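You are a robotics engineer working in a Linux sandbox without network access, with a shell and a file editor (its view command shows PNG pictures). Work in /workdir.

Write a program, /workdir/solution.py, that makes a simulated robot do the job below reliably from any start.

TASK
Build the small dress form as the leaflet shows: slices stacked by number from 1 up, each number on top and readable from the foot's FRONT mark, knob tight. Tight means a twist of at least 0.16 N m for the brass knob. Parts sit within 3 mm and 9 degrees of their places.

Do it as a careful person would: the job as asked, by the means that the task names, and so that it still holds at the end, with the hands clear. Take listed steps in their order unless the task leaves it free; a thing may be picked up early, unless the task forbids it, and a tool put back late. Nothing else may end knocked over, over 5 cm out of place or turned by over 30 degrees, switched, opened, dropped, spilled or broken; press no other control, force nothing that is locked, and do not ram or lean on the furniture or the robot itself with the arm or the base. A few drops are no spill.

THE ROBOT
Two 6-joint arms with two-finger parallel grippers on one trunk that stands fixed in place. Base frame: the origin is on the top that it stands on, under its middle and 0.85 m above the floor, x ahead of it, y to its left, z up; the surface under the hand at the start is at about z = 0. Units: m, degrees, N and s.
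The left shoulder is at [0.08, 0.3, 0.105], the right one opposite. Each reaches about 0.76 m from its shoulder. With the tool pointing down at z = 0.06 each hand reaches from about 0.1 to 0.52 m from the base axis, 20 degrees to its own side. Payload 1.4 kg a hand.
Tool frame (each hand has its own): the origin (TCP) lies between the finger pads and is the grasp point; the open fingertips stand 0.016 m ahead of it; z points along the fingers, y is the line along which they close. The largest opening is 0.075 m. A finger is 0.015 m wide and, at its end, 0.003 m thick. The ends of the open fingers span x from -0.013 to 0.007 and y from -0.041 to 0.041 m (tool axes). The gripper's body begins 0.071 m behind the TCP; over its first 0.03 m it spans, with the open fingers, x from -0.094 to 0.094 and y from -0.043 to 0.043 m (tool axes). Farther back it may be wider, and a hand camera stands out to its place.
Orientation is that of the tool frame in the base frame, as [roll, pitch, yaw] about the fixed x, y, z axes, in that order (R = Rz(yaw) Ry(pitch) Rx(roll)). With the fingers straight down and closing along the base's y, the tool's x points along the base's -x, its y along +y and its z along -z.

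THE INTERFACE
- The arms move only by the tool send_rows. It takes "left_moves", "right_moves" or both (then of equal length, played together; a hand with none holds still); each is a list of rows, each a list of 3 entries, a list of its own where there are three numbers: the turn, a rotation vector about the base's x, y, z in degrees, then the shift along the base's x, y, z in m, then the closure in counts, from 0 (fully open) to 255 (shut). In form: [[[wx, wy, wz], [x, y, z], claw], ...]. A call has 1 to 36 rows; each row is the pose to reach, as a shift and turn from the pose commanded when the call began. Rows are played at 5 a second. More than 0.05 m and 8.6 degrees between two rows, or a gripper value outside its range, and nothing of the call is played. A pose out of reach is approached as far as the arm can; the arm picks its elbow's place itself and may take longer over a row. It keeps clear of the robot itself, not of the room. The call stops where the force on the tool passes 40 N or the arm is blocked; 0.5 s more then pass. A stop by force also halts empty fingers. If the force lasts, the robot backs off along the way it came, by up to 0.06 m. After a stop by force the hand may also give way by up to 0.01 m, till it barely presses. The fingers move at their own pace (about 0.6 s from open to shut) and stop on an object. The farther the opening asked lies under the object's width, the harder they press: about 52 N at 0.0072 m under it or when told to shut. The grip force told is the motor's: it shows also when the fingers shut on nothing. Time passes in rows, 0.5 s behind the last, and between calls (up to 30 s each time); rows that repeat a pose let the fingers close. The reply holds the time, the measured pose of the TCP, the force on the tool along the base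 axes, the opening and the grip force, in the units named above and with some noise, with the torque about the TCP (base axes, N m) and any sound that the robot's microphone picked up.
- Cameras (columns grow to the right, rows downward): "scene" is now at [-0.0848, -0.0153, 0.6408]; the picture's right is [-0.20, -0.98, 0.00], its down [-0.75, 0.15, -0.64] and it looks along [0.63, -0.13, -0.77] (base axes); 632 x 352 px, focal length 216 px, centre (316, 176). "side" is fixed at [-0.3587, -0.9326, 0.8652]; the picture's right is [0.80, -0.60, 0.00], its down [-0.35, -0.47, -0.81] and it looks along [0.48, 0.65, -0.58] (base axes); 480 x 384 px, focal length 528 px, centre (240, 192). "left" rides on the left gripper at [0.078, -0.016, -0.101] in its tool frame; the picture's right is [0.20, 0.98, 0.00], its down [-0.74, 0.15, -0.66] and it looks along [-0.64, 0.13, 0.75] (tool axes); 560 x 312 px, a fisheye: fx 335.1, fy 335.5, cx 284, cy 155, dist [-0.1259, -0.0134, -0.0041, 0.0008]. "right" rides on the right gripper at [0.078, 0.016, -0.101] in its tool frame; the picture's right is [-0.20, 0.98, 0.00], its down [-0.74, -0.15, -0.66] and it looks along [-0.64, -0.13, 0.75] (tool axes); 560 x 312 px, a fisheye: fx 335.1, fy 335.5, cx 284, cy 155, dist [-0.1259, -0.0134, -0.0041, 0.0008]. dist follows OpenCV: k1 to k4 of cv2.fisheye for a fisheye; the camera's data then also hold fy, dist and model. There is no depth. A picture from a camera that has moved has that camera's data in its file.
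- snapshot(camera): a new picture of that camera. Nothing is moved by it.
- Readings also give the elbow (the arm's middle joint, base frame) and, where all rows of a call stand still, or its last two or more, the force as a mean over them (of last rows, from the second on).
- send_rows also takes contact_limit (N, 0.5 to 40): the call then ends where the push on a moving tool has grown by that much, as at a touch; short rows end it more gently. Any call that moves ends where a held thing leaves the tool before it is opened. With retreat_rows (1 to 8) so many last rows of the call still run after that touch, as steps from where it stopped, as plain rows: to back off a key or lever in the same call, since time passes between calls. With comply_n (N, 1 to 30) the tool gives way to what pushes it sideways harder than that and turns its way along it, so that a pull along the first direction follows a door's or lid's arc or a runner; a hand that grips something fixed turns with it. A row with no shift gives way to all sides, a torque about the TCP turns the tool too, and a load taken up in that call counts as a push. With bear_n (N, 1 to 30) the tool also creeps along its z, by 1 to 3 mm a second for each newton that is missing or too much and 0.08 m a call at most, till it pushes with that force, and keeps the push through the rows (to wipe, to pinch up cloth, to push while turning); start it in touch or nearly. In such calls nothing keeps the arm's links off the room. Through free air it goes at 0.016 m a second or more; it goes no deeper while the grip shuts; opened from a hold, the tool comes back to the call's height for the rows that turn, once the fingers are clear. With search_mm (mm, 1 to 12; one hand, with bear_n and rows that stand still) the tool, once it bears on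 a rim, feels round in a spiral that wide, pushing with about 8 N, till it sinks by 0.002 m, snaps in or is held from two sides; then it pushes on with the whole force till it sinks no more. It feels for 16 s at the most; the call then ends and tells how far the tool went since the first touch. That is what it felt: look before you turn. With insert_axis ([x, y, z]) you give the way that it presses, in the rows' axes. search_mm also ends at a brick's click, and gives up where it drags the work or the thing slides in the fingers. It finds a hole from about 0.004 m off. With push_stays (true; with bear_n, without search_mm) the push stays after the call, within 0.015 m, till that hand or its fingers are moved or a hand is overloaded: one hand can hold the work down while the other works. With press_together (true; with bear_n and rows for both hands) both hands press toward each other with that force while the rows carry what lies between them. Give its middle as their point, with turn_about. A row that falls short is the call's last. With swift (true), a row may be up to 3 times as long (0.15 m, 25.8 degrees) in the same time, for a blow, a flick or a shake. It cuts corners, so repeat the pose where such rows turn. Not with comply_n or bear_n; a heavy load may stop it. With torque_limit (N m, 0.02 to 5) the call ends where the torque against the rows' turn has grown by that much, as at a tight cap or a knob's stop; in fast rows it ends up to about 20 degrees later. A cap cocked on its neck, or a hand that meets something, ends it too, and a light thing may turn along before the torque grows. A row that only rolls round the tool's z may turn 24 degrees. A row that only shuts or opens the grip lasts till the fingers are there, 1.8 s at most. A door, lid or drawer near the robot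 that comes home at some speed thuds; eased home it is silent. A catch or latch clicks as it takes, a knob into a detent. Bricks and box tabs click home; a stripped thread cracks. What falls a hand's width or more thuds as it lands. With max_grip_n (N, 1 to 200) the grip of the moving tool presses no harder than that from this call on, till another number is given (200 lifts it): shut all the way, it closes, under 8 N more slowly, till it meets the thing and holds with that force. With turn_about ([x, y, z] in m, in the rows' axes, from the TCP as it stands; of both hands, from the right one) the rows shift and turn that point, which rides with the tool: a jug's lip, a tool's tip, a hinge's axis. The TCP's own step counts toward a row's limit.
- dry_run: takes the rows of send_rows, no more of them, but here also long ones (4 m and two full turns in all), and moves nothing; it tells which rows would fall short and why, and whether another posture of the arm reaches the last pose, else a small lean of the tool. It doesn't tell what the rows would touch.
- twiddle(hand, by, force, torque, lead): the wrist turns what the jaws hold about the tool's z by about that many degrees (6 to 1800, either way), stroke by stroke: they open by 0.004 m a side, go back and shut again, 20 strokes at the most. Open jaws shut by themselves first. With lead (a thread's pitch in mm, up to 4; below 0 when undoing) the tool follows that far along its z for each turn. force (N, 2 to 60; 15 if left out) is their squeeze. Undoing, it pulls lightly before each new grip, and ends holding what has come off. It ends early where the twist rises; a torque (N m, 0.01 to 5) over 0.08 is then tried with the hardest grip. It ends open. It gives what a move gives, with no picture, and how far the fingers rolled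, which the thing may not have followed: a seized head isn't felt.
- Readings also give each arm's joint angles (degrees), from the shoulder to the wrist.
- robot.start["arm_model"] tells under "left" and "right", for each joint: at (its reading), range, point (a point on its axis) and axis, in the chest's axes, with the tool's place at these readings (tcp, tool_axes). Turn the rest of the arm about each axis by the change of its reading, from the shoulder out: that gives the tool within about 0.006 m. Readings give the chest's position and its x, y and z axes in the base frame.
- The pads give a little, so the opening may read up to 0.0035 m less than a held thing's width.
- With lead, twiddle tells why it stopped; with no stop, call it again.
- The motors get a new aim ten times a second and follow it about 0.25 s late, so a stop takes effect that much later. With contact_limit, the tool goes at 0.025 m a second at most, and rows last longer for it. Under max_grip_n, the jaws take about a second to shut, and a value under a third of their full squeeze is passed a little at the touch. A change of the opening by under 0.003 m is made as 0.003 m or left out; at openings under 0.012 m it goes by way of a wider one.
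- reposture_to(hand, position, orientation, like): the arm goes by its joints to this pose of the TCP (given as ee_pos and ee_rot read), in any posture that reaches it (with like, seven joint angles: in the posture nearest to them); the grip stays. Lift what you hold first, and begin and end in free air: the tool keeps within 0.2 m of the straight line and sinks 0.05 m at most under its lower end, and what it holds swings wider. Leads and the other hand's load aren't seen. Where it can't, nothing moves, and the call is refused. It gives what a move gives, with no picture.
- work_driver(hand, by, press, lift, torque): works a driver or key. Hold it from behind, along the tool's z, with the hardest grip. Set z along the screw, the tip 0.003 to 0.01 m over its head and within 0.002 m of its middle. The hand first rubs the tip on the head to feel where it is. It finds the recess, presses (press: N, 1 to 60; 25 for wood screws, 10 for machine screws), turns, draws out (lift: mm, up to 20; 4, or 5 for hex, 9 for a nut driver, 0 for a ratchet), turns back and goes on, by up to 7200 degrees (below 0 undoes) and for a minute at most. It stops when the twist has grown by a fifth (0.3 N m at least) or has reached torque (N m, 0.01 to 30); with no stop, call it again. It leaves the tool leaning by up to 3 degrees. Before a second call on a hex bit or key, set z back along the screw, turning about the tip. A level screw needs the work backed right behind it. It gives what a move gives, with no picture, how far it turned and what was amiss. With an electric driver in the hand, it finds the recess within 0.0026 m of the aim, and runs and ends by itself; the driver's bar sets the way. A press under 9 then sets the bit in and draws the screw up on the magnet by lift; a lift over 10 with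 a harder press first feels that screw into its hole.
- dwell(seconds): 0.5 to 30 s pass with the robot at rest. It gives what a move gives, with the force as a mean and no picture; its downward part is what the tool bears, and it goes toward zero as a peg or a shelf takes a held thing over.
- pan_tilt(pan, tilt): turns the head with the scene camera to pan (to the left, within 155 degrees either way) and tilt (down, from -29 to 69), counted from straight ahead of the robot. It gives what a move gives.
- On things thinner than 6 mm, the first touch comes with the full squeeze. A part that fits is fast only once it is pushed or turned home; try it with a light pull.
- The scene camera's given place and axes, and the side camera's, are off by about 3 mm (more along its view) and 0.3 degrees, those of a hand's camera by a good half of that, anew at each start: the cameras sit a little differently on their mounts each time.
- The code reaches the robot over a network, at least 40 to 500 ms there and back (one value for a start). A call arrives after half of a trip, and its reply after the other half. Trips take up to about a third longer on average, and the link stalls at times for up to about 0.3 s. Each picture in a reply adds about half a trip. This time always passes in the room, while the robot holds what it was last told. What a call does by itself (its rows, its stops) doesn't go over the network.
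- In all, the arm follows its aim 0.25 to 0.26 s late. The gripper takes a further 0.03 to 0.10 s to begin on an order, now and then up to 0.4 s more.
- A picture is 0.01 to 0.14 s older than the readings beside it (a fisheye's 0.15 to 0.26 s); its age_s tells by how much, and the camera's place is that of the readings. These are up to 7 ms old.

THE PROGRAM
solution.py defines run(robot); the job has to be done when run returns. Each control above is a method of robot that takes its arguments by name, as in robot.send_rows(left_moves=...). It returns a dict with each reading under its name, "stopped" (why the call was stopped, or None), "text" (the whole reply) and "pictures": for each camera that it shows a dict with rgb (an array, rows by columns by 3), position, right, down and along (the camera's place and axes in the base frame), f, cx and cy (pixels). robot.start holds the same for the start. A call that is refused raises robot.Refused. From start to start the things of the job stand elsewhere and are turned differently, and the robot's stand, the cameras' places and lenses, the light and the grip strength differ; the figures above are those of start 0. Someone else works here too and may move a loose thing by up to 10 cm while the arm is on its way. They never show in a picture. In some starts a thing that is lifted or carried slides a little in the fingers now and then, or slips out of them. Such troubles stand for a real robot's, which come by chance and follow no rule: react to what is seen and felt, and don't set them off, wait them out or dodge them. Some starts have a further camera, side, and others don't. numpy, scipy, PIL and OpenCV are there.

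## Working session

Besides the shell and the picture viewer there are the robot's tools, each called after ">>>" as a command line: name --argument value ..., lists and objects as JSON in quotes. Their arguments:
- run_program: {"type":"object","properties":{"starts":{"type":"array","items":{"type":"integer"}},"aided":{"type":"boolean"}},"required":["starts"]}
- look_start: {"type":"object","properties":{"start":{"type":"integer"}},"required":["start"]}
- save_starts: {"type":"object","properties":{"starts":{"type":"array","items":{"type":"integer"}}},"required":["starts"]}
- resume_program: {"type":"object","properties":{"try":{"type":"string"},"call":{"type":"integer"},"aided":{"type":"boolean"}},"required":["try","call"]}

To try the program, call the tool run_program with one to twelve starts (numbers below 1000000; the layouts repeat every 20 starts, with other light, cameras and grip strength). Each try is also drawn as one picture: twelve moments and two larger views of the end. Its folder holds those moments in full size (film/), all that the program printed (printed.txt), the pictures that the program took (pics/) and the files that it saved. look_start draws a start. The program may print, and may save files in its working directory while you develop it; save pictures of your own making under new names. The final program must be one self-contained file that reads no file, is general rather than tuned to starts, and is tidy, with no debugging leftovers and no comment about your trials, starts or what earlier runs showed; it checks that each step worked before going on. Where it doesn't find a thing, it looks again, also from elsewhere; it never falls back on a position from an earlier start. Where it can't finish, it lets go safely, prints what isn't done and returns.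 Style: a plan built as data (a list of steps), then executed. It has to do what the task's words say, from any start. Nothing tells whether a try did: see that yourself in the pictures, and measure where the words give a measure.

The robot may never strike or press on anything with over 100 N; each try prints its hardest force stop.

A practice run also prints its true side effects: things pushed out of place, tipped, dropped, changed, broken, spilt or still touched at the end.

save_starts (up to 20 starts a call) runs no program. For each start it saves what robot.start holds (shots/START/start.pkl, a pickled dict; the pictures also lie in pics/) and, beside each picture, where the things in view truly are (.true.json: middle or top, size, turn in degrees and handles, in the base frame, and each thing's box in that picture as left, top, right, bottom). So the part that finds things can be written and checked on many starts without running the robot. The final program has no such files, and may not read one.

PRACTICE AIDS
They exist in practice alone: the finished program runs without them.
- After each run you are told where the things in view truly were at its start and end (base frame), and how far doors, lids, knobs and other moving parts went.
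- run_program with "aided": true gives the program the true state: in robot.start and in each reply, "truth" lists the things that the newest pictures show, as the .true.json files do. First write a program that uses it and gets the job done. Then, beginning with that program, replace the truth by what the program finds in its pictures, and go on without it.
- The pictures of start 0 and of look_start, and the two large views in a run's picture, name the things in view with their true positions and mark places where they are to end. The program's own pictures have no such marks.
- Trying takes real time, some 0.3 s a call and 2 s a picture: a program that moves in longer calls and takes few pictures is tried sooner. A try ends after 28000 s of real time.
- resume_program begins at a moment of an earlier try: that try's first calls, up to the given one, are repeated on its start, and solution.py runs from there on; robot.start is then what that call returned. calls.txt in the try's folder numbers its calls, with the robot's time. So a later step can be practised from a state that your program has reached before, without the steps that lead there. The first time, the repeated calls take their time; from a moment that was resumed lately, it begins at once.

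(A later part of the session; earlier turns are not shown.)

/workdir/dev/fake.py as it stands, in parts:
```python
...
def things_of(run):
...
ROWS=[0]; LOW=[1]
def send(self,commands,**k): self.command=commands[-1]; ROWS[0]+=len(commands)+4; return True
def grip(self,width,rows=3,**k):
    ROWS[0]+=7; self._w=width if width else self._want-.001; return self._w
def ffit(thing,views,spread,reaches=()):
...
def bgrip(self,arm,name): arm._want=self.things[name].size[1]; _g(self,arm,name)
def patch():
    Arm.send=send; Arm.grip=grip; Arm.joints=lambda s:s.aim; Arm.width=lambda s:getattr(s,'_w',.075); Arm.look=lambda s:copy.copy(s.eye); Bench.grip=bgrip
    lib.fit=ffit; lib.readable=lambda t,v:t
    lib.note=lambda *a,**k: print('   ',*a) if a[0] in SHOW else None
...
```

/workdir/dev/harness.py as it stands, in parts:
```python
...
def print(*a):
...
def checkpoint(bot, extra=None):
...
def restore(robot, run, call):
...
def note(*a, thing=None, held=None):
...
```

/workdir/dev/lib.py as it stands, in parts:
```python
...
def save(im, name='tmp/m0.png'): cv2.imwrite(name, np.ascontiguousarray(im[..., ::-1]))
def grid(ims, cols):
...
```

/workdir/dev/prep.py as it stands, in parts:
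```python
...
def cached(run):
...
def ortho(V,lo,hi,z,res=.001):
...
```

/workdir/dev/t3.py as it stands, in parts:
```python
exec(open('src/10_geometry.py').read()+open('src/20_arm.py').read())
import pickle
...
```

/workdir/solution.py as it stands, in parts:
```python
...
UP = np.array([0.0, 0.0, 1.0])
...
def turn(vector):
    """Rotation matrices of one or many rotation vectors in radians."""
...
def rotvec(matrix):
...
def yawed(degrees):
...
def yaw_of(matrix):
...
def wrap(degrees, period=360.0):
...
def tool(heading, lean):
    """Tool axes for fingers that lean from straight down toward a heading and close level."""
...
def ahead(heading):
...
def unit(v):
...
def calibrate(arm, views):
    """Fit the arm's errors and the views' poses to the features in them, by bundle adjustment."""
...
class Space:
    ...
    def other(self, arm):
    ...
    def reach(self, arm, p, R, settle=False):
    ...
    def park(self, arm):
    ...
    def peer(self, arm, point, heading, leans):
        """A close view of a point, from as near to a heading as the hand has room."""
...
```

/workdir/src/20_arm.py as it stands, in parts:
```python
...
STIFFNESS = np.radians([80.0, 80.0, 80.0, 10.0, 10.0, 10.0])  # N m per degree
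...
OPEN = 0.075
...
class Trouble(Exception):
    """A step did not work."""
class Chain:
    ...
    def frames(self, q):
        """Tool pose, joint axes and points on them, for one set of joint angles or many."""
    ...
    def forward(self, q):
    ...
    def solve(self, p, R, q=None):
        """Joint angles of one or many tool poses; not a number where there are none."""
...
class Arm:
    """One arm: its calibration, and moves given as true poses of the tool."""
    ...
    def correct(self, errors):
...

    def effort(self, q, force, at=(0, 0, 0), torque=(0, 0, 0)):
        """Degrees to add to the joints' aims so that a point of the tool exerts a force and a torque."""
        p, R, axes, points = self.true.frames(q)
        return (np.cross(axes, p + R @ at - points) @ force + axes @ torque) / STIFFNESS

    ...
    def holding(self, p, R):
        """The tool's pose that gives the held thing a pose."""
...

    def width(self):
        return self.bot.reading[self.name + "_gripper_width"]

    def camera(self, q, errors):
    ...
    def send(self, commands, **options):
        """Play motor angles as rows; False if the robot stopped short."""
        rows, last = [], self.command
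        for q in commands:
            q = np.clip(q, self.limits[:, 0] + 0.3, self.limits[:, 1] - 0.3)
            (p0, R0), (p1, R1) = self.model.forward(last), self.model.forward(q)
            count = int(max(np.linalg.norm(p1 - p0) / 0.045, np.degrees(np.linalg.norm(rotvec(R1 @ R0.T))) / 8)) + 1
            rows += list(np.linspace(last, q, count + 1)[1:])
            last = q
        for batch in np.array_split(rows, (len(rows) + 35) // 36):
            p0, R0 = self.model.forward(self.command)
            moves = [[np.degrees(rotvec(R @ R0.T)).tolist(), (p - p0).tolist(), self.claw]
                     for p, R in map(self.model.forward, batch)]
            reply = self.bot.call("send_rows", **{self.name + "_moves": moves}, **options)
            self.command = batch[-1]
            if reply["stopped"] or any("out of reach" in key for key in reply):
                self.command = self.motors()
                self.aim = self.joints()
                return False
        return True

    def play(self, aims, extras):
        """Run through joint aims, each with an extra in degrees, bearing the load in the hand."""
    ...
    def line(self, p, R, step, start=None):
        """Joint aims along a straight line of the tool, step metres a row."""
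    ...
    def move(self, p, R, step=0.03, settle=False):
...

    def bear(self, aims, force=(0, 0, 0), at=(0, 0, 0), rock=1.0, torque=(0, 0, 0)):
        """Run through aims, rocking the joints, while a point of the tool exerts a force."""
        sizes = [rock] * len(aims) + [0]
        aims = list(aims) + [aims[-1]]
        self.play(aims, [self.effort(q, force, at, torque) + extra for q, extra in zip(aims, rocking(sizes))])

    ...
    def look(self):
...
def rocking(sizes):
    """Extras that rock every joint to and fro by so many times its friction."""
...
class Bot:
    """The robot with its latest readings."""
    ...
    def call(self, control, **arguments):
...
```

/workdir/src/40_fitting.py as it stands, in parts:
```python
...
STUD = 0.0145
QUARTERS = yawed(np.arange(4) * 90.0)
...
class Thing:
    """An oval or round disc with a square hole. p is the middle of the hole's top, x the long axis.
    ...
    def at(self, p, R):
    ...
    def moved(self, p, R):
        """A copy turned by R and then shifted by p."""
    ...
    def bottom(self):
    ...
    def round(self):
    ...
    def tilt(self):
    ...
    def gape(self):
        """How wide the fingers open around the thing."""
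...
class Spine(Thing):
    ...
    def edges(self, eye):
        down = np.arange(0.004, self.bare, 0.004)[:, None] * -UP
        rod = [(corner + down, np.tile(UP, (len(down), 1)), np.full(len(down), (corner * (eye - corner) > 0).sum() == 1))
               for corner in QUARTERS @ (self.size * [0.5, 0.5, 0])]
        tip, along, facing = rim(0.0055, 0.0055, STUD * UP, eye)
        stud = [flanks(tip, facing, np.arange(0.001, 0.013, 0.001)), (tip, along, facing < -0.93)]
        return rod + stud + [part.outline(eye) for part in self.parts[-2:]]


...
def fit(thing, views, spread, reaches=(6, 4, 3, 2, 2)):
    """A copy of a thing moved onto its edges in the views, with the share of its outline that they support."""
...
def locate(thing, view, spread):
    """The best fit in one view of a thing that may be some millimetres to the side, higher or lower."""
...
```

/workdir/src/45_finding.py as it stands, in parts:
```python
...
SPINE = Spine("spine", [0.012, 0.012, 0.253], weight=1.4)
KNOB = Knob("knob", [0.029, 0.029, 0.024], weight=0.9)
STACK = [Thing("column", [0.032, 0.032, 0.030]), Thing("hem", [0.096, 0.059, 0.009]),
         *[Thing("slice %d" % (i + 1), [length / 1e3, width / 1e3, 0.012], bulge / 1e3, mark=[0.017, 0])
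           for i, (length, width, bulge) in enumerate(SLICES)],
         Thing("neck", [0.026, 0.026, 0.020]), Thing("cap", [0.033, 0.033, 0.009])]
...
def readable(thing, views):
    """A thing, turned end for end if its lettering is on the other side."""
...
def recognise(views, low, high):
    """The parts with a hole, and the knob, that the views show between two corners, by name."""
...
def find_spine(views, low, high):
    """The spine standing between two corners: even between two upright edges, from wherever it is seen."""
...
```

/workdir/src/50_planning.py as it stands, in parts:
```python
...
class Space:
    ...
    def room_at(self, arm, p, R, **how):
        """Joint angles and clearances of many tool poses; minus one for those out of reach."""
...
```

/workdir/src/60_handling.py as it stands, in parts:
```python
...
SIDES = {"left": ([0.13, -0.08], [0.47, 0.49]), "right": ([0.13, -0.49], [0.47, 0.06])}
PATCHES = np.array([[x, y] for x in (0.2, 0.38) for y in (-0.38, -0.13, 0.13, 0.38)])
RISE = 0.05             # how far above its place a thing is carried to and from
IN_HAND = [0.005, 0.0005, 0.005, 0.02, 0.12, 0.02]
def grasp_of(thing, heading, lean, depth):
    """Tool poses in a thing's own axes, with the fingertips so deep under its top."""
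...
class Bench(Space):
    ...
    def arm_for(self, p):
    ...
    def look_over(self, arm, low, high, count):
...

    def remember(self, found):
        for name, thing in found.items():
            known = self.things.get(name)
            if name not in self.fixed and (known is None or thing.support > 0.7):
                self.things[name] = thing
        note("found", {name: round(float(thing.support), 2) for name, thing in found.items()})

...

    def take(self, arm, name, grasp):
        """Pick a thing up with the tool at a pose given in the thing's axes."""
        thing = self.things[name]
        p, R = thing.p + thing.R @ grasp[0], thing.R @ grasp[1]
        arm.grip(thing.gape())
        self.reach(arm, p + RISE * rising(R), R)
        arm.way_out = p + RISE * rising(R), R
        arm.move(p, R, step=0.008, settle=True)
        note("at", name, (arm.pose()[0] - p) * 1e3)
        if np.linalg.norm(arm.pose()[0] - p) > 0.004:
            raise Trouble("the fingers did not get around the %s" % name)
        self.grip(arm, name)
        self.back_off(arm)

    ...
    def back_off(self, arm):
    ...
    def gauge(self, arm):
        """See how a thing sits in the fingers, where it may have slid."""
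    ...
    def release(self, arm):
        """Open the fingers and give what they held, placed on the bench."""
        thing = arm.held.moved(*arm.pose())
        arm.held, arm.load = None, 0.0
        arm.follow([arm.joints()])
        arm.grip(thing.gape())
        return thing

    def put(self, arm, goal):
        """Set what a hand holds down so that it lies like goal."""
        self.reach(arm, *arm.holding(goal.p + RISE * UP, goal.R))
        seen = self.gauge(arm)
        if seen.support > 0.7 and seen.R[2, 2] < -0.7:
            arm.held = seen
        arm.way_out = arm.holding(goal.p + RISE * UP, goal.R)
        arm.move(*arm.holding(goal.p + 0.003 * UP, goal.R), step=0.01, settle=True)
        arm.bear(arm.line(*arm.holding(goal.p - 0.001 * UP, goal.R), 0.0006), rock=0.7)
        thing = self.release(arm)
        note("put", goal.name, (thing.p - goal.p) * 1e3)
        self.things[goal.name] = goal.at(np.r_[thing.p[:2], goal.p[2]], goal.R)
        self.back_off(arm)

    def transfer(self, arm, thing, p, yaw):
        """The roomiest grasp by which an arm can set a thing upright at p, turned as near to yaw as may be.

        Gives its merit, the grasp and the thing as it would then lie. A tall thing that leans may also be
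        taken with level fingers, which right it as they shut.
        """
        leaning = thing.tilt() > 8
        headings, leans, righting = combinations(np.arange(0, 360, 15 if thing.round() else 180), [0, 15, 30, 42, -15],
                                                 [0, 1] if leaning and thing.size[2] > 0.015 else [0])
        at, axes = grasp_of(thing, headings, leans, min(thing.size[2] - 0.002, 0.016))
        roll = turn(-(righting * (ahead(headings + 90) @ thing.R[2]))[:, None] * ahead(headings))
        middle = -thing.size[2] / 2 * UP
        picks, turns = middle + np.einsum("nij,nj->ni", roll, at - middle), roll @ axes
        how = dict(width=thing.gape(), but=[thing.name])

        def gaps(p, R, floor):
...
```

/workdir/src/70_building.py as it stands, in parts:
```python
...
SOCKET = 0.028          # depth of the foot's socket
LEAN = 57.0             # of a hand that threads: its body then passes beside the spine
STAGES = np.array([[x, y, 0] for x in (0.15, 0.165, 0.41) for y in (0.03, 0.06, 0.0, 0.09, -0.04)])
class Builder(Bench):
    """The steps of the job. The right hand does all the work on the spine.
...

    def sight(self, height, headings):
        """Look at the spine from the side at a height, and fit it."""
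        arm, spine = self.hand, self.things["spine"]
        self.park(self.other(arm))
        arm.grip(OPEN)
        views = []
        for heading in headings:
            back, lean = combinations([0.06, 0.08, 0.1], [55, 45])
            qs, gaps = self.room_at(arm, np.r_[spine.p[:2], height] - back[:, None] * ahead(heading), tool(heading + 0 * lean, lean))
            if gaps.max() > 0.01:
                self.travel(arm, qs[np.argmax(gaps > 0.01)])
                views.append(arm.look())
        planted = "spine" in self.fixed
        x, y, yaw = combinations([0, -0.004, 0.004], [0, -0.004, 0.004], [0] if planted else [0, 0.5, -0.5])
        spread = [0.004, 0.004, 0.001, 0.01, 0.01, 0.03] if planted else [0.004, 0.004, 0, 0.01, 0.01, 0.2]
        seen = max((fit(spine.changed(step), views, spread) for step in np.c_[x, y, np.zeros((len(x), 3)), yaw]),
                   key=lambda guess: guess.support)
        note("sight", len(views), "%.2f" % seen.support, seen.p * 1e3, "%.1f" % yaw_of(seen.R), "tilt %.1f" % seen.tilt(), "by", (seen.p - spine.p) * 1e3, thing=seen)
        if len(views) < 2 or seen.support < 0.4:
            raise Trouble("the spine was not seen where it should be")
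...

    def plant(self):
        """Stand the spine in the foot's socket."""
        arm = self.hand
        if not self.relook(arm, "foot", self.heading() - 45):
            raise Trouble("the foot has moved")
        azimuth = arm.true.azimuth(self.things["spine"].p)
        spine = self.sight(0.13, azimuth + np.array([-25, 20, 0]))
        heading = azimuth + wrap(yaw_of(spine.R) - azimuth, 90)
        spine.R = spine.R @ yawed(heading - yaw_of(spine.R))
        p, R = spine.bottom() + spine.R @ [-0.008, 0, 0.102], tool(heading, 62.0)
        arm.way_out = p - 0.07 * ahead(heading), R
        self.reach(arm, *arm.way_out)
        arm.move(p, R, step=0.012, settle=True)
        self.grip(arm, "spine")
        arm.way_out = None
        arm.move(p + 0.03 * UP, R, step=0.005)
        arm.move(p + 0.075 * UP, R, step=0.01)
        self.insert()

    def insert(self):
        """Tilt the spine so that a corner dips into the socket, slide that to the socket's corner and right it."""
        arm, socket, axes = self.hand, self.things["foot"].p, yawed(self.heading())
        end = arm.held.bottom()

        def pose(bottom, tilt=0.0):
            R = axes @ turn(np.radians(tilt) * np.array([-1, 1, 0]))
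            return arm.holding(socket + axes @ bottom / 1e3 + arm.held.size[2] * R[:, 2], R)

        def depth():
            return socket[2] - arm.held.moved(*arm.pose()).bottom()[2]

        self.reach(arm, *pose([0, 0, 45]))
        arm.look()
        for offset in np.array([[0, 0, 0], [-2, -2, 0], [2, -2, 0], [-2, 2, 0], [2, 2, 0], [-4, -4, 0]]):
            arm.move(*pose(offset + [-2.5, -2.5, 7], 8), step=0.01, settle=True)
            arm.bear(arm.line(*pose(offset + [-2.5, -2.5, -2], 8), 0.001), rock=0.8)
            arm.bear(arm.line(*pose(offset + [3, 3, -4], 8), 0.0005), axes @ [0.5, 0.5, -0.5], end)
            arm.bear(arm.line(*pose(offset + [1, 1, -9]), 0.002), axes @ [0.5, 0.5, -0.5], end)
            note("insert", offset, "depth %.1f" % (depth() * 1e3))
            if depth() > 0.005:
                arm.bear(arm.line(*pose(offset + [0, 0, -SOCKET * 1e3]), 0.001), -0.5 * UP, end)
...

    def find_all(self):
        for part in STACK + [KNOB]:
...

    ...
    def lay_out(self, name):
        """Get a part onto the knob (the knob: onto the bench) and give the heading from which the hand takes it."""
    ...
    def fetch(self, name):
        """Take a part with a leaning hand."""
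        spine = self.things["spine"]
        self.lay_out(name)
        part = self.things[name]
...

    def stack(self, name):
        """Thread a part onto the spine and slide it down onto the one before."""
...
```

View /workdir/tmp/m0.png

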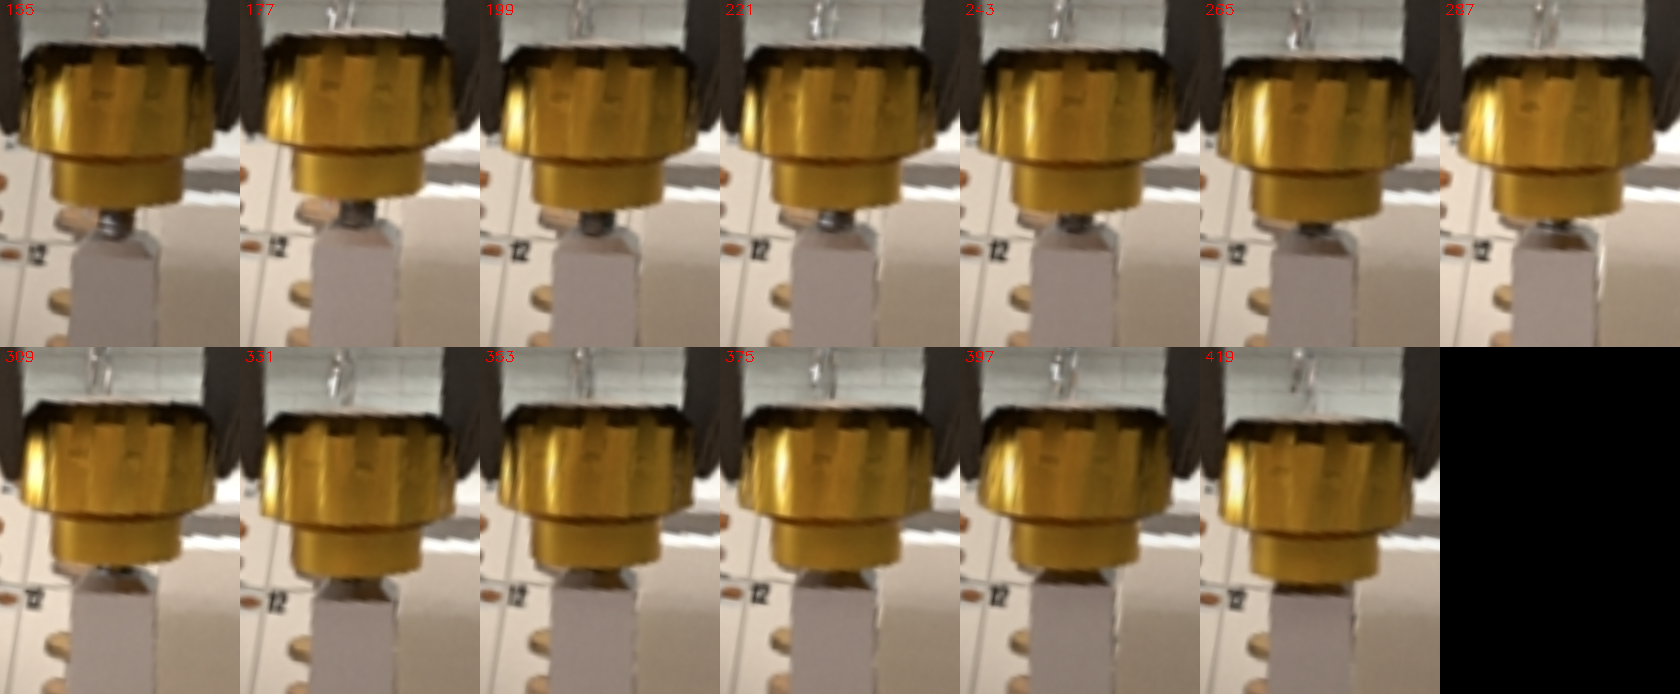

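```bash
cd /workdir; cp -r src tmp/src_018; python - <<'E'
import re
def sub(f,a,b,n=1):
    s=open(f).read(); assert a in s,(f,a); open(f,'w').write(s.replace(a,b))
def between(f,a,b,new):
    s=open(f).read(); i=s.index(a); j=s.index(b,i) if b else len(s); open(f,'w').write(s[:i]+new+s[j:])
A='src/20_arm.py'
between(A,'    def send(self','        for batch in','''    def rows(self, a, b):
        """Motor angles from a to b in steps that one row can make."""
        (p0, R0), (p1, R1) = self.model.forward(a), self.model.forward(b)
        if np.linalg.norm(p1 - p0) < 0.048 and np.degrees(np.linalg.norm(rotvec(R1 @ R0.T))) < 8.4:
            return [b]
        return self.rows(a, (a + b) / 2) + self.rows((a + b) / 2, b)

    def send(self, commands, **options):
        """Play motor angles as rows; False if the robot stopped short."""
        commands = np.clip(commands, self.limits[:, 0] + 0.3, self.limits[:, 1] - 0.3)
        rows = [q for a, b in zip([self.command, *commands], commands) for q in self.rows(a, b)]
''')
between(A,'    def bear(self','    def grip(self','''    def bear(self, aims, force=(0, 0, 0), at=(0, 0, 0), linger=3):
        """Run through aims, rocking the joints, while a point of the tool exerts a force."""
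        aims = list(aims) + [aims[-1]] * (linger + 1)
        extras = rocking([1.0] * (len(aims) - 1) + [0])
        self.play(aims, [self.effort(q, force, at) + extra for q, extra in zip(aims, extras)])

    def lower(self, pose, levels, lag):
        """Lower the hand through levels until it lags so far behind; gives the level that it got to."""
        for level in levels:
            p, R = pose(level)
            self.bear(self.line(p, R, max(np.linalg.norm(p - self.pose()[0]) / 8, 0.001)))
            behind = (self.pose()[0] - p)[2]
            note("   lower %.1f behind %.1f" % (level * 1e3, behind * 1e3), (self.pose()[0] - p)[:2] * 1e3)
            if behind > lag:
                break
        return level + behind

''')
sub(A,'''    def effort(self, q, force, at=(0, 0, 0), torque=(0, 0, 0)):
        """Degrees to add to the joints' aims so that a point of the tool exerts a force and a torque."""
        p, R, axes, points = self.true.frames(q)
        return (np.cross(axes, p + R @ at - points) @ force + axes @ torque) / STIFFNESS''','''    def effort(self, q, force, at=(0, 0, 0)):
        """Degrees to add to the joints' aims so that a point of the tool exerts a force."""
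        p, R, axes, points = self.true.frames(q)
        return np.cross(axes, p + R @ at - points) @ force / STIFFNESS''')
sub(A,'''    def width(self):''','''    def carried(self):
        """The held thing, placed in the base frame."""
        return self.held.moved(*self.pose())

    def width(self):''')
F='src/40_fitting.py'
sub(F,'''        return rod + stud + [part''','''        side = np.c_[np.full(6, 0.5), np.linspace(-0.35, 0.35, 6), np.full(6, -1.0)] * self.size
        end = [(side @ quarter.T, np.tile(quarter[:, 1], (6, 1)), np.full(6, self.bare > 0.25 and unit(eye) @ quarter[:, 0] > 0.2))
               for quarter in QUARTERS]
        return rod + stud + end + [part''')
s=open(F).read().rstrip()+'''


def triangulated(views, point, offsets):
    """An offset near a point, from what each view tells of it across its line of sight."""
    across = np.array([np.eye(3) - np.outer(ray, ray) for ray in unit(point - np.array([view.p for view in views]))])
    return np.linalg.solve(across.sum(0) + 1e-3 * np.eye(3), np.einsum("nij,nj->i", across, offsets))
'''
open(F,'w').write(s)
sub('src/45_finding.py','[0.029, 0.029, 0.024]','[0.029, 0.029, 0.0235]')

H='src/60_handling.py'
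between(H,'    def remember(self','    def take(self','''    def remember(self, views, low, high):
        """Note what views show between two corners."""
        found = recognise(views, low, high)
        spine = None if "spine" in self.things else find_spine(views, low, high)
        if spine is not None:
            found.update(spine=spine)
            self.things["block"], self.unknown = BLOCK.at(spine.p * [1, 1, 0] + BLOCK.size[2] * UP, np.eye(3)), []
        for name, thing in found.items():
            if name not in self.fixed and (name not in self.things or thing.support > 0.7):
                self.things[name] = thing
        note("found", {name: round(float(thing.support), 2) for name, thing in found.items()})

    def survey(self, side):
        """Calibrate an arm on its side of the bench, with the foot's underside as the common zero, and see what is there."""
        arm, (low, high) = getattr(self.bot, side), SIDES[side]
        views = self.look_over(arm, low, high, 16)
        leaning = [self.peer(arm, np.array([0.3, 0.0, z]), -arm.side * heading, [lean])
                   for z, lean, headings in LEANING_VIEWS for heading in headings]
        calibrate(arm, views + leaning)
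        views += leaning[:3]
        foot = recognise(views, [0.15, -0.15], [0.42, 0.12]).get("foot")
        if foot is None:
            raise Trouble("the foot was not found")
        shift = self.things.get("foot", foot).p * [1, 1, 0] - foot.bottom()
        arm.correct(arm.errors + np.r_[np.zeros(12), shift * 1e3, 0, 0])
        for view in views:
            view.p = view.p + shift
        self.things.setdefault("foot", foot.moved(shift, np.eye(3)))
        self.remember(views, low, high)
        note("survey", side, arm.errors, "shift", shift * 1e3, "foot", foot.p * 1e3, yaw_of(foot.R), foot.support)

    def search(self, name):
        """Look for a thing around its last place, then patch by patch."""
        last = self.things.pop(name, self.things.get("block", self.things["foot"])).p[:2]
        for middle in [last, *sorted(PATCHES, key=lambda patch: np.linalg.norm(patch - last))]:
            low, high = np.maximum(middle - 0.13, [0.1, -0.49]), np.minimum(middle + 0.13, [0.49, 0.49])
            self.remember(self.look_over(self.arm_for(middle), low, high, 6), low, high)
            if name in self.things:
                return
        raise Trouble("the %s was not found" % name)

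    def relook(self, arm, name, heading):
        """Look at a loose thing from just above it; if it has gone, find it again and give False."""
        thing = self.things[name]
        self.park(self.other(arm))
        arm.grip(OPEN)
        views = [self.peer(arm, thing.p, heading, [0, 20, -15])]
        spread = [0.01, 0.01, 0.002, 0, 0, 0.2] if thing.tilt() < 4 else [0.004, 0.004, 0.002, 0.05, 0.05, 0.1]
        seen = max((fit(thing, views, spread, reaches) for reaches in ((12, 8, 5, 3, 2, 2), (5, 3, 2, 2))),
                   key=lambda guess: guess.support)
        note("relook", name, "%.2f" % seen.support, seen.p * 1e3, "%.1f" % yaw_of(seen.R), "by", (seen.p - thing.p) * 1e3, thing=seen)
        if seen.support < 0.6:
            self.search(name)
            return False
        self.things[name] = readable(seen, views)
        return self.things[name].R[:, 0] @ thing.R[:, 0] > 0

''')
sub(H,'RISE = 0.05 ','''BLOCK = Thing("block", [0.05, 0.05, 0.05])      # in which the spine stands at first
LEANING_VIEWS = [(0.03, 30, (0, 45, 90)), (0.05, 55, (90, 45, 0)), (0.17, 55, (0, 45, 90)), (0.29, 55, (90, 45, 10))]
RISE = 0.05 ''')
sub(H,'thing = arm.held.moved(*arm.pose())','thing = arm.carried()')
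between(H,'        arm.move(*arm.holding(goal.p + 0.003','        self.back_off(arm)','''        arm.move(*arm.holding(goal.p + 0.004 * UP, goal.R), step=0.01, settle=True)
        levels = np.arange(-0.004, -goal.bottom()[2] - 0.009, -0.004)
        level = arm.lower(lambda level: arm.holding(goal.p + level * UP, goal.R), levels, 0.003)
        thing = self.release(arm)
        note("put", goal.name, (thing.p - goal.p) * 1e3)
        self.things[goal.name] = goal.at(np.r_[thing.p[:2], goal.p[2] + level * (level < -0.005)], goal.R)
''')

B='src/70_building.py'
between(B,'    def sight(self','    def find_all(self','''    def plant(self):
        """Take the spine out of its block and stand it in the foot's socket."""
        arm = self.hand
        if "spine" not in self.things:
            self.search("spine")
        self.relook(arm, "foot", self.heading() - 45)
        spine = self.things["spine"]
        azimuth = arm.true.azimuth(spine.p)
        heading = azimuth + wrap(yaw_of(spine.R) - azimuth, 90)
        p, R = spine.bottom() + 0.102 * UP - 0.008 * ahead(heading), tool(heading, 62.0)
        arm.way_out = p - 0.07 * ahead(heading), R
        self.reach(arm, *arm.way_out)
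        seen = locate(spine, arm.look(), [0.002, 0.002, 0, 0.003, 0.003, 0])
        note("sight", "%.2f" % seen.support, (seen.p - spine.p) * 1e3, thing=seen)
        if seen.support < 0.5:
            del self.things["spine"]
            raise Trouble("the spine has gone from its place")
        self.things["spine"] = spine.at(seen.p, yawed(heading))
        p = p + seen.p - spine.p
        arm.move(p, R, step=0.012, settle=True)
        self.grip(arm, "spine")
        arm.held.bare, arm.way_out = spine.size[2], None
        arm.move(p + 0.03 * UP, R, step=0.005)
        arm.move(p + 0.075 * UP, R, step=0.01)
        self.insert("foot")

    def watch_end(self, target):
        """Let the left camera tell how the held spine stands over a hole."""
        arm, spine = self.hand, self.hand.carried()
        views = [self.peer(self.bot.left, target.p + 0.02 * UP, heading, [20, 35, 5]) for heading in (-45, -125)]
        pairs = [(locate(target, view, [0.003, 0.003, 0.003, 0, 0, 0.02]), locate(spine, view, [0.004, 0.004, 0.003, 0.04, 0.04, 0.02]))
                 for view in views]
        end, top = (target.p + triangulated(views, target.p, [seen.bottom() + up * seen.R[:, 2] - hole.p for hole, seen in pairs])
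                    for up in (0, 0.08))
        axes = turn(np.cross(spine.R[:, 2], unit(top - end))) @ spine.R
        p, R = arm.pose()
        arm.held = spine.at(end + spine.size[2] * axes[:, 2], axes).moved(-R.T @ p, R.T)
        note("watch", ["%.2f %.2f" % (a.support, b.support) for a, b in pairs], "end", (end - spine.bottom()) * 1e3, "turn", np.degrees(rotvec(axes @ spine.R.T)), thing=arm.carried())
        return np.linalg.norm(end - spine.bottom())

    def insert(self, name):
        """Tilt the spine so that a corner dips into the socket, slide that to the socket's corner and right it."""
        arm, socket, axes = self.hand, self.things[name].p, yawed(self.heading())

        def pose(bottom, tilt=0.0):
            R = axes @ turn(np.radians(tilt) * np.array([-1, 1, 0]))
            return arm.holding(socket + axes @ bottom / 1e3 + arm.held.size[2] * R[:, 2], R)

        def depth():
            return socket[2] - arm.carried().bottom()[2]

        self.reach(arm, *pose([0, 0, 45]))
        for offset in np.array([[0, 0, 0], [0, 0, -1], [-2, -2, 0], [2, -2, 0], [-2, 2, 0], [2, 2, 0]]):
            for _ in range(3):
                arm.way_out = pose([0, 0, 45])
                arm.move(*pose([0, 0, 15]), step=0.01, settle=True)
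                if self.watch_end(self.things[name]) < 0.005:
                    break
            self.park(self.bot.left)
            end, push = arm.held.bottom(), axes @ [0.5, 0.5, -0.5]
            arm.move(*pose(offset + [-2.5, -2.5, 7], 8), step=0.01, settle=True)
            arm.bear(arm.line(*pose(offset + [-2.5, -2.5, -3], 8), 0.001))
            note("   dip", (arm.carried().bottom() - socket) @ axes * 1e3)
            arm.bear(arm.line(*pose(offset + [3, 3, -4], 8), 0.0005), push, end, linger=0)
            note("   slid", (arm.carried().bottom() - socket) @ axes * 1e3)
            arm.bear(arm.line(*pose(offset + [1, 1, -10]), 0.002), push, end)
            note("insert", offset, (arm.carried().bottom() - socket) @ axes * 1e3)
            if depth() > 0.005:
                arm.bear(arm.line(*pose(offset + [0, 0, -SOCKET * 1e3]), 0.001), -0.5 * UP, end)
                note("   depth %.1f" % (depth() * 1e3))
                if depth() > 0.022:
                    break
            arm.bear(arm.line(*pose(offset + [0, 0, 15]), 0.002))
        else:
            raise Trouble("the spine did not go into the socket")
        self.release(arm)
        self.things["spine"] = SPINE.at(socket + (SPINE.size[2] - SOCKET) * UP, axes)
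        self.fixed.add("spine")
        self.withdraw()

    def withdraw(self):
        """Draw the open hand back from the spine."""
        p, R = self.hand.pose()
        self.hand.way_out = p - 0.075 * unit(R[:, 2] * [1, 1, 0]) + 0.01 * UP, R
        self.back_off(self.hand)

''')
sub(B,'''        spine = self.things["spine"]
        self.lay_out(name)''','''        self.lay_out(name)''')
between(B,'    def stack(self',None,'''    def on_spine(self, level, swing=0.0, aside=(0, 0, 0)):
        """The hand's pose that has the held part's underside at a level above the spine's shoulder."""
        foot, top = self.things["foot"], self.things["spine"].p
        axis = unit(top - foot.p + SOCKET * UP)
        R = turn(np.cross(UP, axis)) @ yawed(swing) @ foot.R
        return self.hand.holding(top + (level + self.hand.held.size[2]) * axis + foot.R @ aside, R)

    def watch_top(self):
        """Let both hands' cameras tell where the spine's top is under the held part; gives how far off it is."""
        spine, part = self.things["spine"], self.hand.carried()
        views = [self.hand.look(), self.peer(self.bot.left, spine.p + 0.012 * UP, -30, [55, 62])]
        pairs = [(locate(part, view, [0.001, 0.001, 0.002, 0.01, 0.01, 0.01]), locate(spine, view, [0.002, 0.002, 0.002, 0.01, 0.01, 0.03]))
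                 for view in views]
        for view in views:
            view.p[2] = spine.p[2]
        miss = triangulated(views, spine.p, [(top.p - seen.bottom()) * [1, 1, 0] for seen, top in pairs])
        spine.p = np.r_[(part.bottom() + miss)[:2], spine.p[2]]
        note("miss", miss * 1e3, "top", (spine.p - self.things["foot"].p)[:2] * 1e3, ["%.2f %.2f" % (a.support, b.support) for a, b in pairs], [(a.p - part.p) * 1e3 for a, b in pairs], thing=part)
        note("spine", thing=spine)
        return np.linalg.norm(miss)

    def thread(self, name, level):
        """Take a part and bring it over the stud, down to a level."""
        arm, foot, spine = self.hand, self.things["foot"], self.things["spine"]
        self.fetch(name)
        spine.p = np.r_[foot.p[:2], spine.p[2]]
        over = self.on_spine(STUD + arm.held.size[1] / 2 + 0.006 - arm.held.size[2] / 2)
        self.reach(arm, *over)
        self.gauge(arm)
        arm.way_out = over
        for _ in range(10):
            arm.move(*self.on_spine(STUD + 0.007), step=0.01, settle=True)
            if self.watch_top() > 0.002:
                continue
            reached = arm.lower(self.on_spine, np.arange(0.006, level - 0.008, -0.006), 0.005)
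            if level < reached < 0.006:
                for aside in (PLAY_ON_STUD, -PLAY_ON_STUD, 0):
                    arm.bear(arm.line(*self.on_spine(0.006, aside=[aside, aside, 0]), 0.001))
                reached = arm.lower(self.on_spine, [-0.005, level - 0.006], 0.005)
            if reached < level:
                return
            arm.bear(arm.line(*self.on_spine(STUD + 0.007), 0.003))
        raise Trouble("the %s did not go onto the spine" % name)

    def stack(self, name):
        """Thread a part onto the spine and slide it down onto the one before."""
        arm, foot, spine = self.hand, self.things["foot"], self.things["spine"]
        seat = foot.p[2] + sum(part.size[2] for part in self.stacked) - spine.p[2]
        self.thread(name, -0.005)
        levels = [*np.linspace(-0.012, seat + 0.004, int(-seat / 0.04) + 2)[1:], seat - 0.004, seat - 0.008]
        reached = arm.lower(self.on_spine, [level for level in levels if level < -0.012], 0.005)
        note("   seat %.1f" % ((reached - seat) * 1e3))
        if reached > seat + 0.005:
            raise Trouble("the %s stuck on the spine" % name)
        part = self.release(arm)
        part = part.at(np.r_[part.p[:2], spine.p[2] + seat + part.size[2]], foot.R)
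        self.things[name] = part
        self.stacked.append(part)
        self.fixed.add(name)
        spine.bare = min(-seat - part.size[2], 0.2)
        spine.parts = [part.at((part.p[2] - spine.p[2]) * UP, yawed(yaw_of(foot.R) - yaw_of(spine.R))) for part in self.stacked]
        self.withdraw()
        seen = fit(part, [arm.look()], [0.002, 0.002, 0.003, 0.01, 0.01, 0.03])
        note("check", name, "%.2f" % seen.support, (seen.p - part.p) * 1e3, thing=seen)

    def set_knob(self):
        self.thread("knob", 0.0105)

    def recover(self):
        """Get both hands out of where they are, lay down what they hold, and park them."""
        for arm in (self.bot.right, self.bot.left):
            if arm.held is not None and arm.width() < arm.held.size[1] / 2:
                arm.held, arm.load = None, 0.0
            if arm.held is None and arm.width() < 0.002:
                arm.grip(0.02)
            if arm.way_out is not None:
                self.back_off(arm)
            if arm.held is not None:
                self.put(arm, arm.origin)
            self.park(arm)


PLAN = [("survey", "right"), ("survey", "left"), ("plant",), ("find_all",), *[("stack", part.name) for part in STACK], ("set_knob",)]
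''')
sub(B,'LEAN = 57.0 ','PLAY_ON_STUD = 0.0035   # of a part\'s hole\nLEAN = 57.0 ')
E
cat > dev/e17.py <<'E'
def steps(b, B, first):
    for i, step in list(enumerate(PLAN))[first:]:
        for attempt in range(3):
            print('STEP', i, step, b.reading['time'])
            try:
                getattr(B, step[0])(*step[1:]); break
            except Trouble as trouble:
                print('TROUBLE #%d' % COUNT[0], trouble); b.call('snapshot', camera='scene'); checkpoint(b, (B, i)); B.recover()
        else:
            return print('GAVE UP')
        checkpoint(b, (B, i + 1))
    print('DONE', b.reading['time'])
@guarded
def run(robot):
    if RESUME:
        b, (B, i) = restore(robot, *RESUME)
    else:
        b = Bot(robot); B = Builder(b); i = 0
    steps(b, B, i)
E
cat > dev/build.sh <<'E'
#!/bin/sh
# build.sh [run call]
cd /workdir
{ cat src/*.py dev/harness.py; if [ -n "$1" ]; then echo "RESUME = ('$1', $2)"; else echo "RESUME = None"; fi; cat dev/${3:-e17}.py; } > solution.py
python -m pyflakes solution.py 2>/dev/null; python -c "import ast;ast.parse(open('solution.py').read())"
E
chmod +x dev/build.sh; dev/build.sh
python - <<'E'
s=open('dev/fake.py').read()
s=s.replace("lib.fit=ffit;","lib.fit=ffit; lib.locate=lambda t,v,s:ffit(t,v,s); Arm.lower=lambda s,pose,levels,lag:(s.move(*pose(levels[-1])),levels[-1]+.006)[1]; Arm.look=lambda s:(lambda v:(setattr(v,'p',s.camera(s.aim,s.errors)[0]),v)[1])(copy.copy(s.eye));")
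open('dev/fake.py','w').write(s)
E
python dev/fake.py 017_start116 017_start104 2>&1 | cut -c1-150 | grep -v "merit 8.0"
```

```text
017_start116
    carry column right merit -6.0 heading -108 lean 42 roll 0 to yaw -179
    carry column left merit 6.5 heading -89 lean -0 roll 0 to yaw 91
    carry column left merit 6.5 heading -89 lean -0 roll 0 to yaw 1
    carry column left merit 6.5 heading -89 lean -0 roll 0 to yaw -89
    carry column left merit 6.5 heading -89 lean -0 roll 0 to yaw -89
    carry column left merit 6.5 heading -74 lean -0 roll 0 to yaw -89
    carry column left merit 6.5 heading -74 lean -0 roll 0 to yaw -89
    carry column left merit 6.5 heading -74 lean -0 roll 0 to yaw -89
('stack', 'column') Traceback (most recent call last):
  File "/workdir/dev/fake.py", line 33, in <module>
    for step in PLAN[2:]: getattr(B,step[0])(*step[1:])
                          ~~~~~~~~~~~~~~~~~~^^^^^^^^^^^
  File "/workdir/src/70_building.py", line 206, in stack
    self.thread(name, -0.005)
    ~~~~~~~~~~~^^^^^^^^^^^^^^
  File "/workdir/src/70_building.py", line 182, in thread
    self.fetch(name)
    ~~~~~~~~~~^^^^^^
  File "/workdir/src/70_building.py", line 153, in fetch
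    self.lay_out(name)
    ~~~~~~~~~~~~^^^^^^
  File "/workdir/src/70_building.py", line 149, in lay_out
    raise Trouble("the %s could not be laid out" % name)
lib.Trouble: the column could not be laid out

  cpu 10.57547926902771 sim 468.2
017_start104
    carry column left merit 6.5 heading -104 lean -0 roll 0 to yaw -89
    carry column left merit 6.5 heading -74 lean -0 roll 0 to yaw -89
    carry column left merit 6.5 heading -74 lean -0 roll 0 to yaw -89
    carry column left merit 6.5 heading -74 lean -0 roll 0 to yaw -89
    carry column left merit 6.5 heading -74 lean -0 roll 0 to yaw -89
    carry column left merit 6.5 heading -74 lean -0 roll 0 to yaw -89
    carry column left merit 6.5 heading -74 lean -0 roll 0 to yaw -89
('stack', 'column') Traceback (most recent call last):
  File "/workdir/dev/fake.py", line 33, in <module>
    for step in PLAN[2:]: getattr(B,step[0])(*step[1:])
                          ~~~~~~~~~~~~~~~~~~^^^^^^^^^^^
  File "/workdir/src/70_building.py", line 206, in stack
    self.thread(name, -0.005)
    ~~~~~~~~~~~^^^^^^^^^^^^^^
  File "/workdir/src/70_building.py", line 182, in thread
    self.fetch(name)
    ~~~~~~~~~~^^^^^^
  File "/workdir/src/70_building.py", line 153, in fetch
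    self.lay_out(name)
    ~~~~~~~~~~~~^^^^^^
  File "/workdir/src/70_building.py", line 149, in lay_out
    raise Trouble("the %s could not be laid out" % name)
lib.Trouble: the column could not be laid out

  cpu 12.239397048950195 sim 461.6
```

```bash
cd /workdir; python - <<'E'
s=open('dev/fake.py').read()
s=s.replace("Arm.lower=lambda s,pose,levels,lag:(s.move(*pose(levels[-1])),levels[-1]+.006)[1];","Arm.lower=flower;").replace("def patch():","def flower(s,pose,levels,lag):\n    l=0 if levels[0]==-.004 else levels[-1]+.002; s.move(*pose(l)); return l\ndef patch():")
open('dev/fake.py','w').write(s)
E
(python dev/fake.py 017_start116 017_start104 017_start107 > tmp/f1.txt 2>&1 &  python dev/fake.py 017_start111 017_start109 017_start103 > tmp/f2.txt 2>&1; wait); cat tmp/f1.txt tmp/f2.txt | cut -c1-150 | grep -v "merit [5-8]\."| grep -v "^  *File\|~~\|^    self"
```

```text
017_start116
    carry column right merit -6.0 heading -108 lean 42 roll 0 to yaw -179
    carry slice 2 right merit -5.2 heading -90 lean 30 roll -0 to yaw 61
    carry slice 2 left merit -1.0 heading -119 lean 15 roll 0 to yaw -149
('stack', 'slice 5') Traceback (most recent call last):
    for step in PLAN[2:]: getattr(B,step[0])(*step[1:])
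    raise Trouble("no way to take hold of the %s" % name)
lib.Trouble: no way to take hold of the slice 5

  cpu 22.244399070739746 sim 836.8
017_start104
    carry slice 2 right merit -5.2 heading -90 lean 30 roll 0 to yaw 61
    carry slice 2 left merit -1.0 heading -119 lean 15 roll 0 to yaw -149
    carry neck right merit -11.3 heading -107 lean 42 roll 0 to yaw -179
  cpu 46.36252474784851 sim 1960.8
017_start107
    carry column right merit -9.3 heading -80 lean 38 roll -1 to yaw -177
    carry slice 2 right merit -4.6 heading -90 lean 30 roll 0 to yaw 138
    carry slice 2 left merit -1.0 heading -42 lean 15 roll 0 to yaw -147
    carry neck right merit 0.9 heading -80 lean 42 roll 0 to yaw -177
  cpu 51.38778519630432 sim 1984.0
017_start111
    carry slice 2 right merit -4.6 heading -90 lean 30 roll -0 to yaw 136
    carry slice 2 left merit -1.0 heading -44 lean 15 roll 0 to yaw -149
    carry neck right merit -7.8 heading -122 lean 42 roll 1 to yaw -179
  cpu 55.12500858306885 sim 1973.4
017_start109
    carry slice 2 right merit -4.6 heading -87 lean 29 roll -0 to yaw 135
    carry slice 2 left merit -1.0 heading -45 lean 15 roll 0 to yaw -150
    carry slice 13 left merit 0.2 heading 1 lean -0 roll 0 to yaw -135
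    carry neck right merit -0.2 heading -16 lean 31 roll -0 to yaw 90
  cpu 47.210562229156494 sim 2010.6
017_start103
    carry slice 2 right merit -4.4 heading -90 lean 30 roll 0 to yaw -29
    carry slice 9 right merit 0.2 heading 0 lean -0 roll 0 to yaw -44
  cpu 48.279213666915894 sim 1982.6
```

```bash
cd /workdir; cat > dev/t36.py <<'E'
from fake import *
ims=[]
for run in ('017_start116','017_start104','017_start107'):
    b,V=cached('runs/'+run); ims.append(ortho([v for v in V if v.name=='right'],(.1,-.6),(.55,-.12),.012,.0008))
save(grid(ims,3))
b,T=things_of('017_start116'); B=Builder(b); B.things=T; B.unknown=[]; patch(); B.park(b.left)
for k,t in T.items(): print(k,t.p*1e3,round(yaw_of(t.R)),round(t.tilt()))
t=T['slice 5']
for h in (0,180):
  for lean in (-30,-15,0,15,30,42):
    at,ax=grasp_of(t,np.array([h*1.]),np.array([lean*1.]),.01); p,R=t.p+at@t.R.T,t.R@ax
    q,g=B.room_at(b.right,p,R,width=t.gape(),but=['slice 5'],floor=0); q2,g2=B.room_at(b.right,p+.05*UP,R,width=t.gape(),but=['slice 5'],floor=0); print(h,lean,q[0],g*1e3,g2*1e3)
E
python dev/t36.py
```

```text
foot [273.74 -36.9   37.14] -90 0
knob [ 372.53 -373.54   31.81] 0 0
column [ 345.93 -451.34   38.76] 12 0
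hem [ 304.69 -346.86   17.11] 90 0
slice 1 [303.99 289.05  18.86] -90 0
slice 2 [ 220.04 -414.78   20.42] -90 0
slice 3 [400.22 379.65  19.07] -11 1
slice 4 [221.4  186.27  18.92] -90 0
slice 5 [ 201.5  -325.45   20.47] 0 0
slice 6 [221.72 275.6   18.63] -90 0
slice 7 [305.54 389.4   19.06] -88 2
slice 8 [307.36 185.36  19.03] -90 1
slice 9 [ 224.87 -225.37   20.78] -90 0
slice 10 [390.42 189.62  19.51] -89 1
slice 11 [ 303.89 -233.89   20.69] -90 0
slice 12 [211.26 356.34  18.62] 160 1
slice 13 [387.24 284.81  19.36] -89 2
neck [ 442.19 -228.49   23.49] 89 36
cap [ 397.23 -306.48   17.77] 45 0
spine [ 390. -427.  261.] -90 0
block [ 390. -427.   50.] 0 0
0 -30 [ -5.    16.8  122.21  70.64  93.04  -6.4 ] [5.71] [40.63]
0 -15 [ -5.87   1.31 131.17  62.18  92.    -7.82] [-5.21] [13.42]
0 0 [ -7.33 -15.35 140.61  54.48  90.43  -9.55] [-39.02] [-9.53]
0 15 [ -9.93 -33.99 149.42  49.54  87.82 -11.88] [-66.38] [-34.86]
0 30 [-15.15 -54.94 157.68  47.89  82.84 -15.56] [-83.22] [-67.18]
0 42 [-24.45 -73.63 163.34  50.75  74.31 -21.18] [-83.6] [-83.6]
180 -30 [-65.35 -76.17 166.84  75.12  64.09 115.4 ] [-1000.] [-1000.]
180 -15 [-26.07 -61.96 160.54  67.55  84.13 152.36] [-1000.] [-1000.]
180 0 [-14.34 -40.65 152.74  67.61  90.56 163.44] [-1000.] [-1000.]
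180 15 [ -9.55 -21.57 143.43  72.65  93.01 168.64] [-1000.] [-1000.]
180 30 [ -7.12  -4.35 134.1   79.78  94.12 171.77] [-1000.] [-1000.]
180 42 [ -5.96   8.5  126.86  86.22  94.57 173.58] [-1000.] [-1000.]
```

View /workdir/tmp/m0.png

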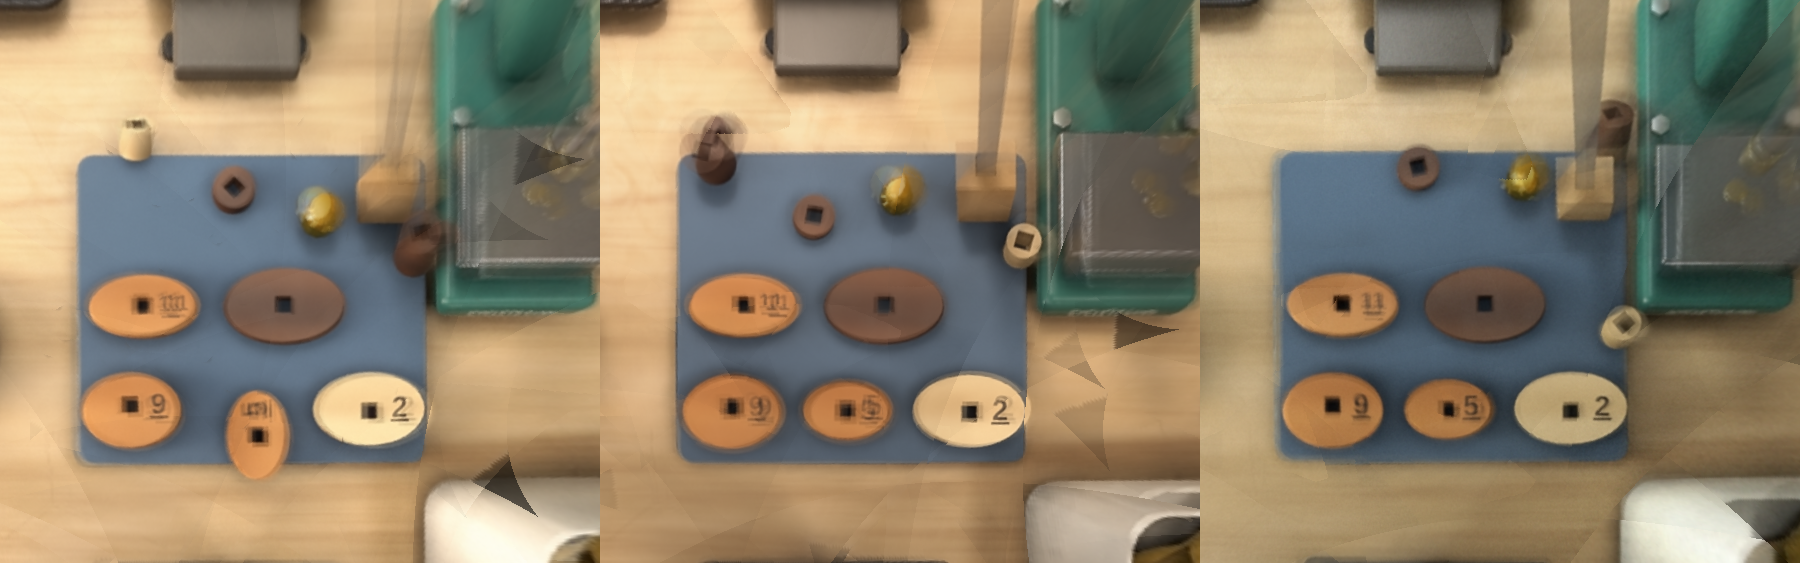

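```bash
cd /workdir; sed -i 's/\[0, 15, 30, 42, -15\],/[0, 15, 30, 42, -15, -28],/' src/60_handling.py; python dev/fake.py 017_start116 2>&1 | cut -c1-150 | grep -v "merit [5-8]\."| grep -v "^  *File\|~~\|^    self"; dev/build.sh
```

```text
017_start116
    carry column right merit -6.0 heading -108 lean 42 roll 0 to yaw -179
    carry slice 2 right merit -5.2 heading -90 lean 30 roll -0 to yaw 61
    carry slice 2 left merit -1.0 heading -119 lean 15 roll 0 to yaw -149
('stack', 'slice 5') Traceback (most recent call last):
    for step in PLAN[2:]: getattr(B,step[0])(*step[1:])
    raise Trouble("no way to take hold of the %s" % name)
lib.Trouble: no way to take hold of the slice 5

  cpu 22.069820642471313 sim 836.8
```

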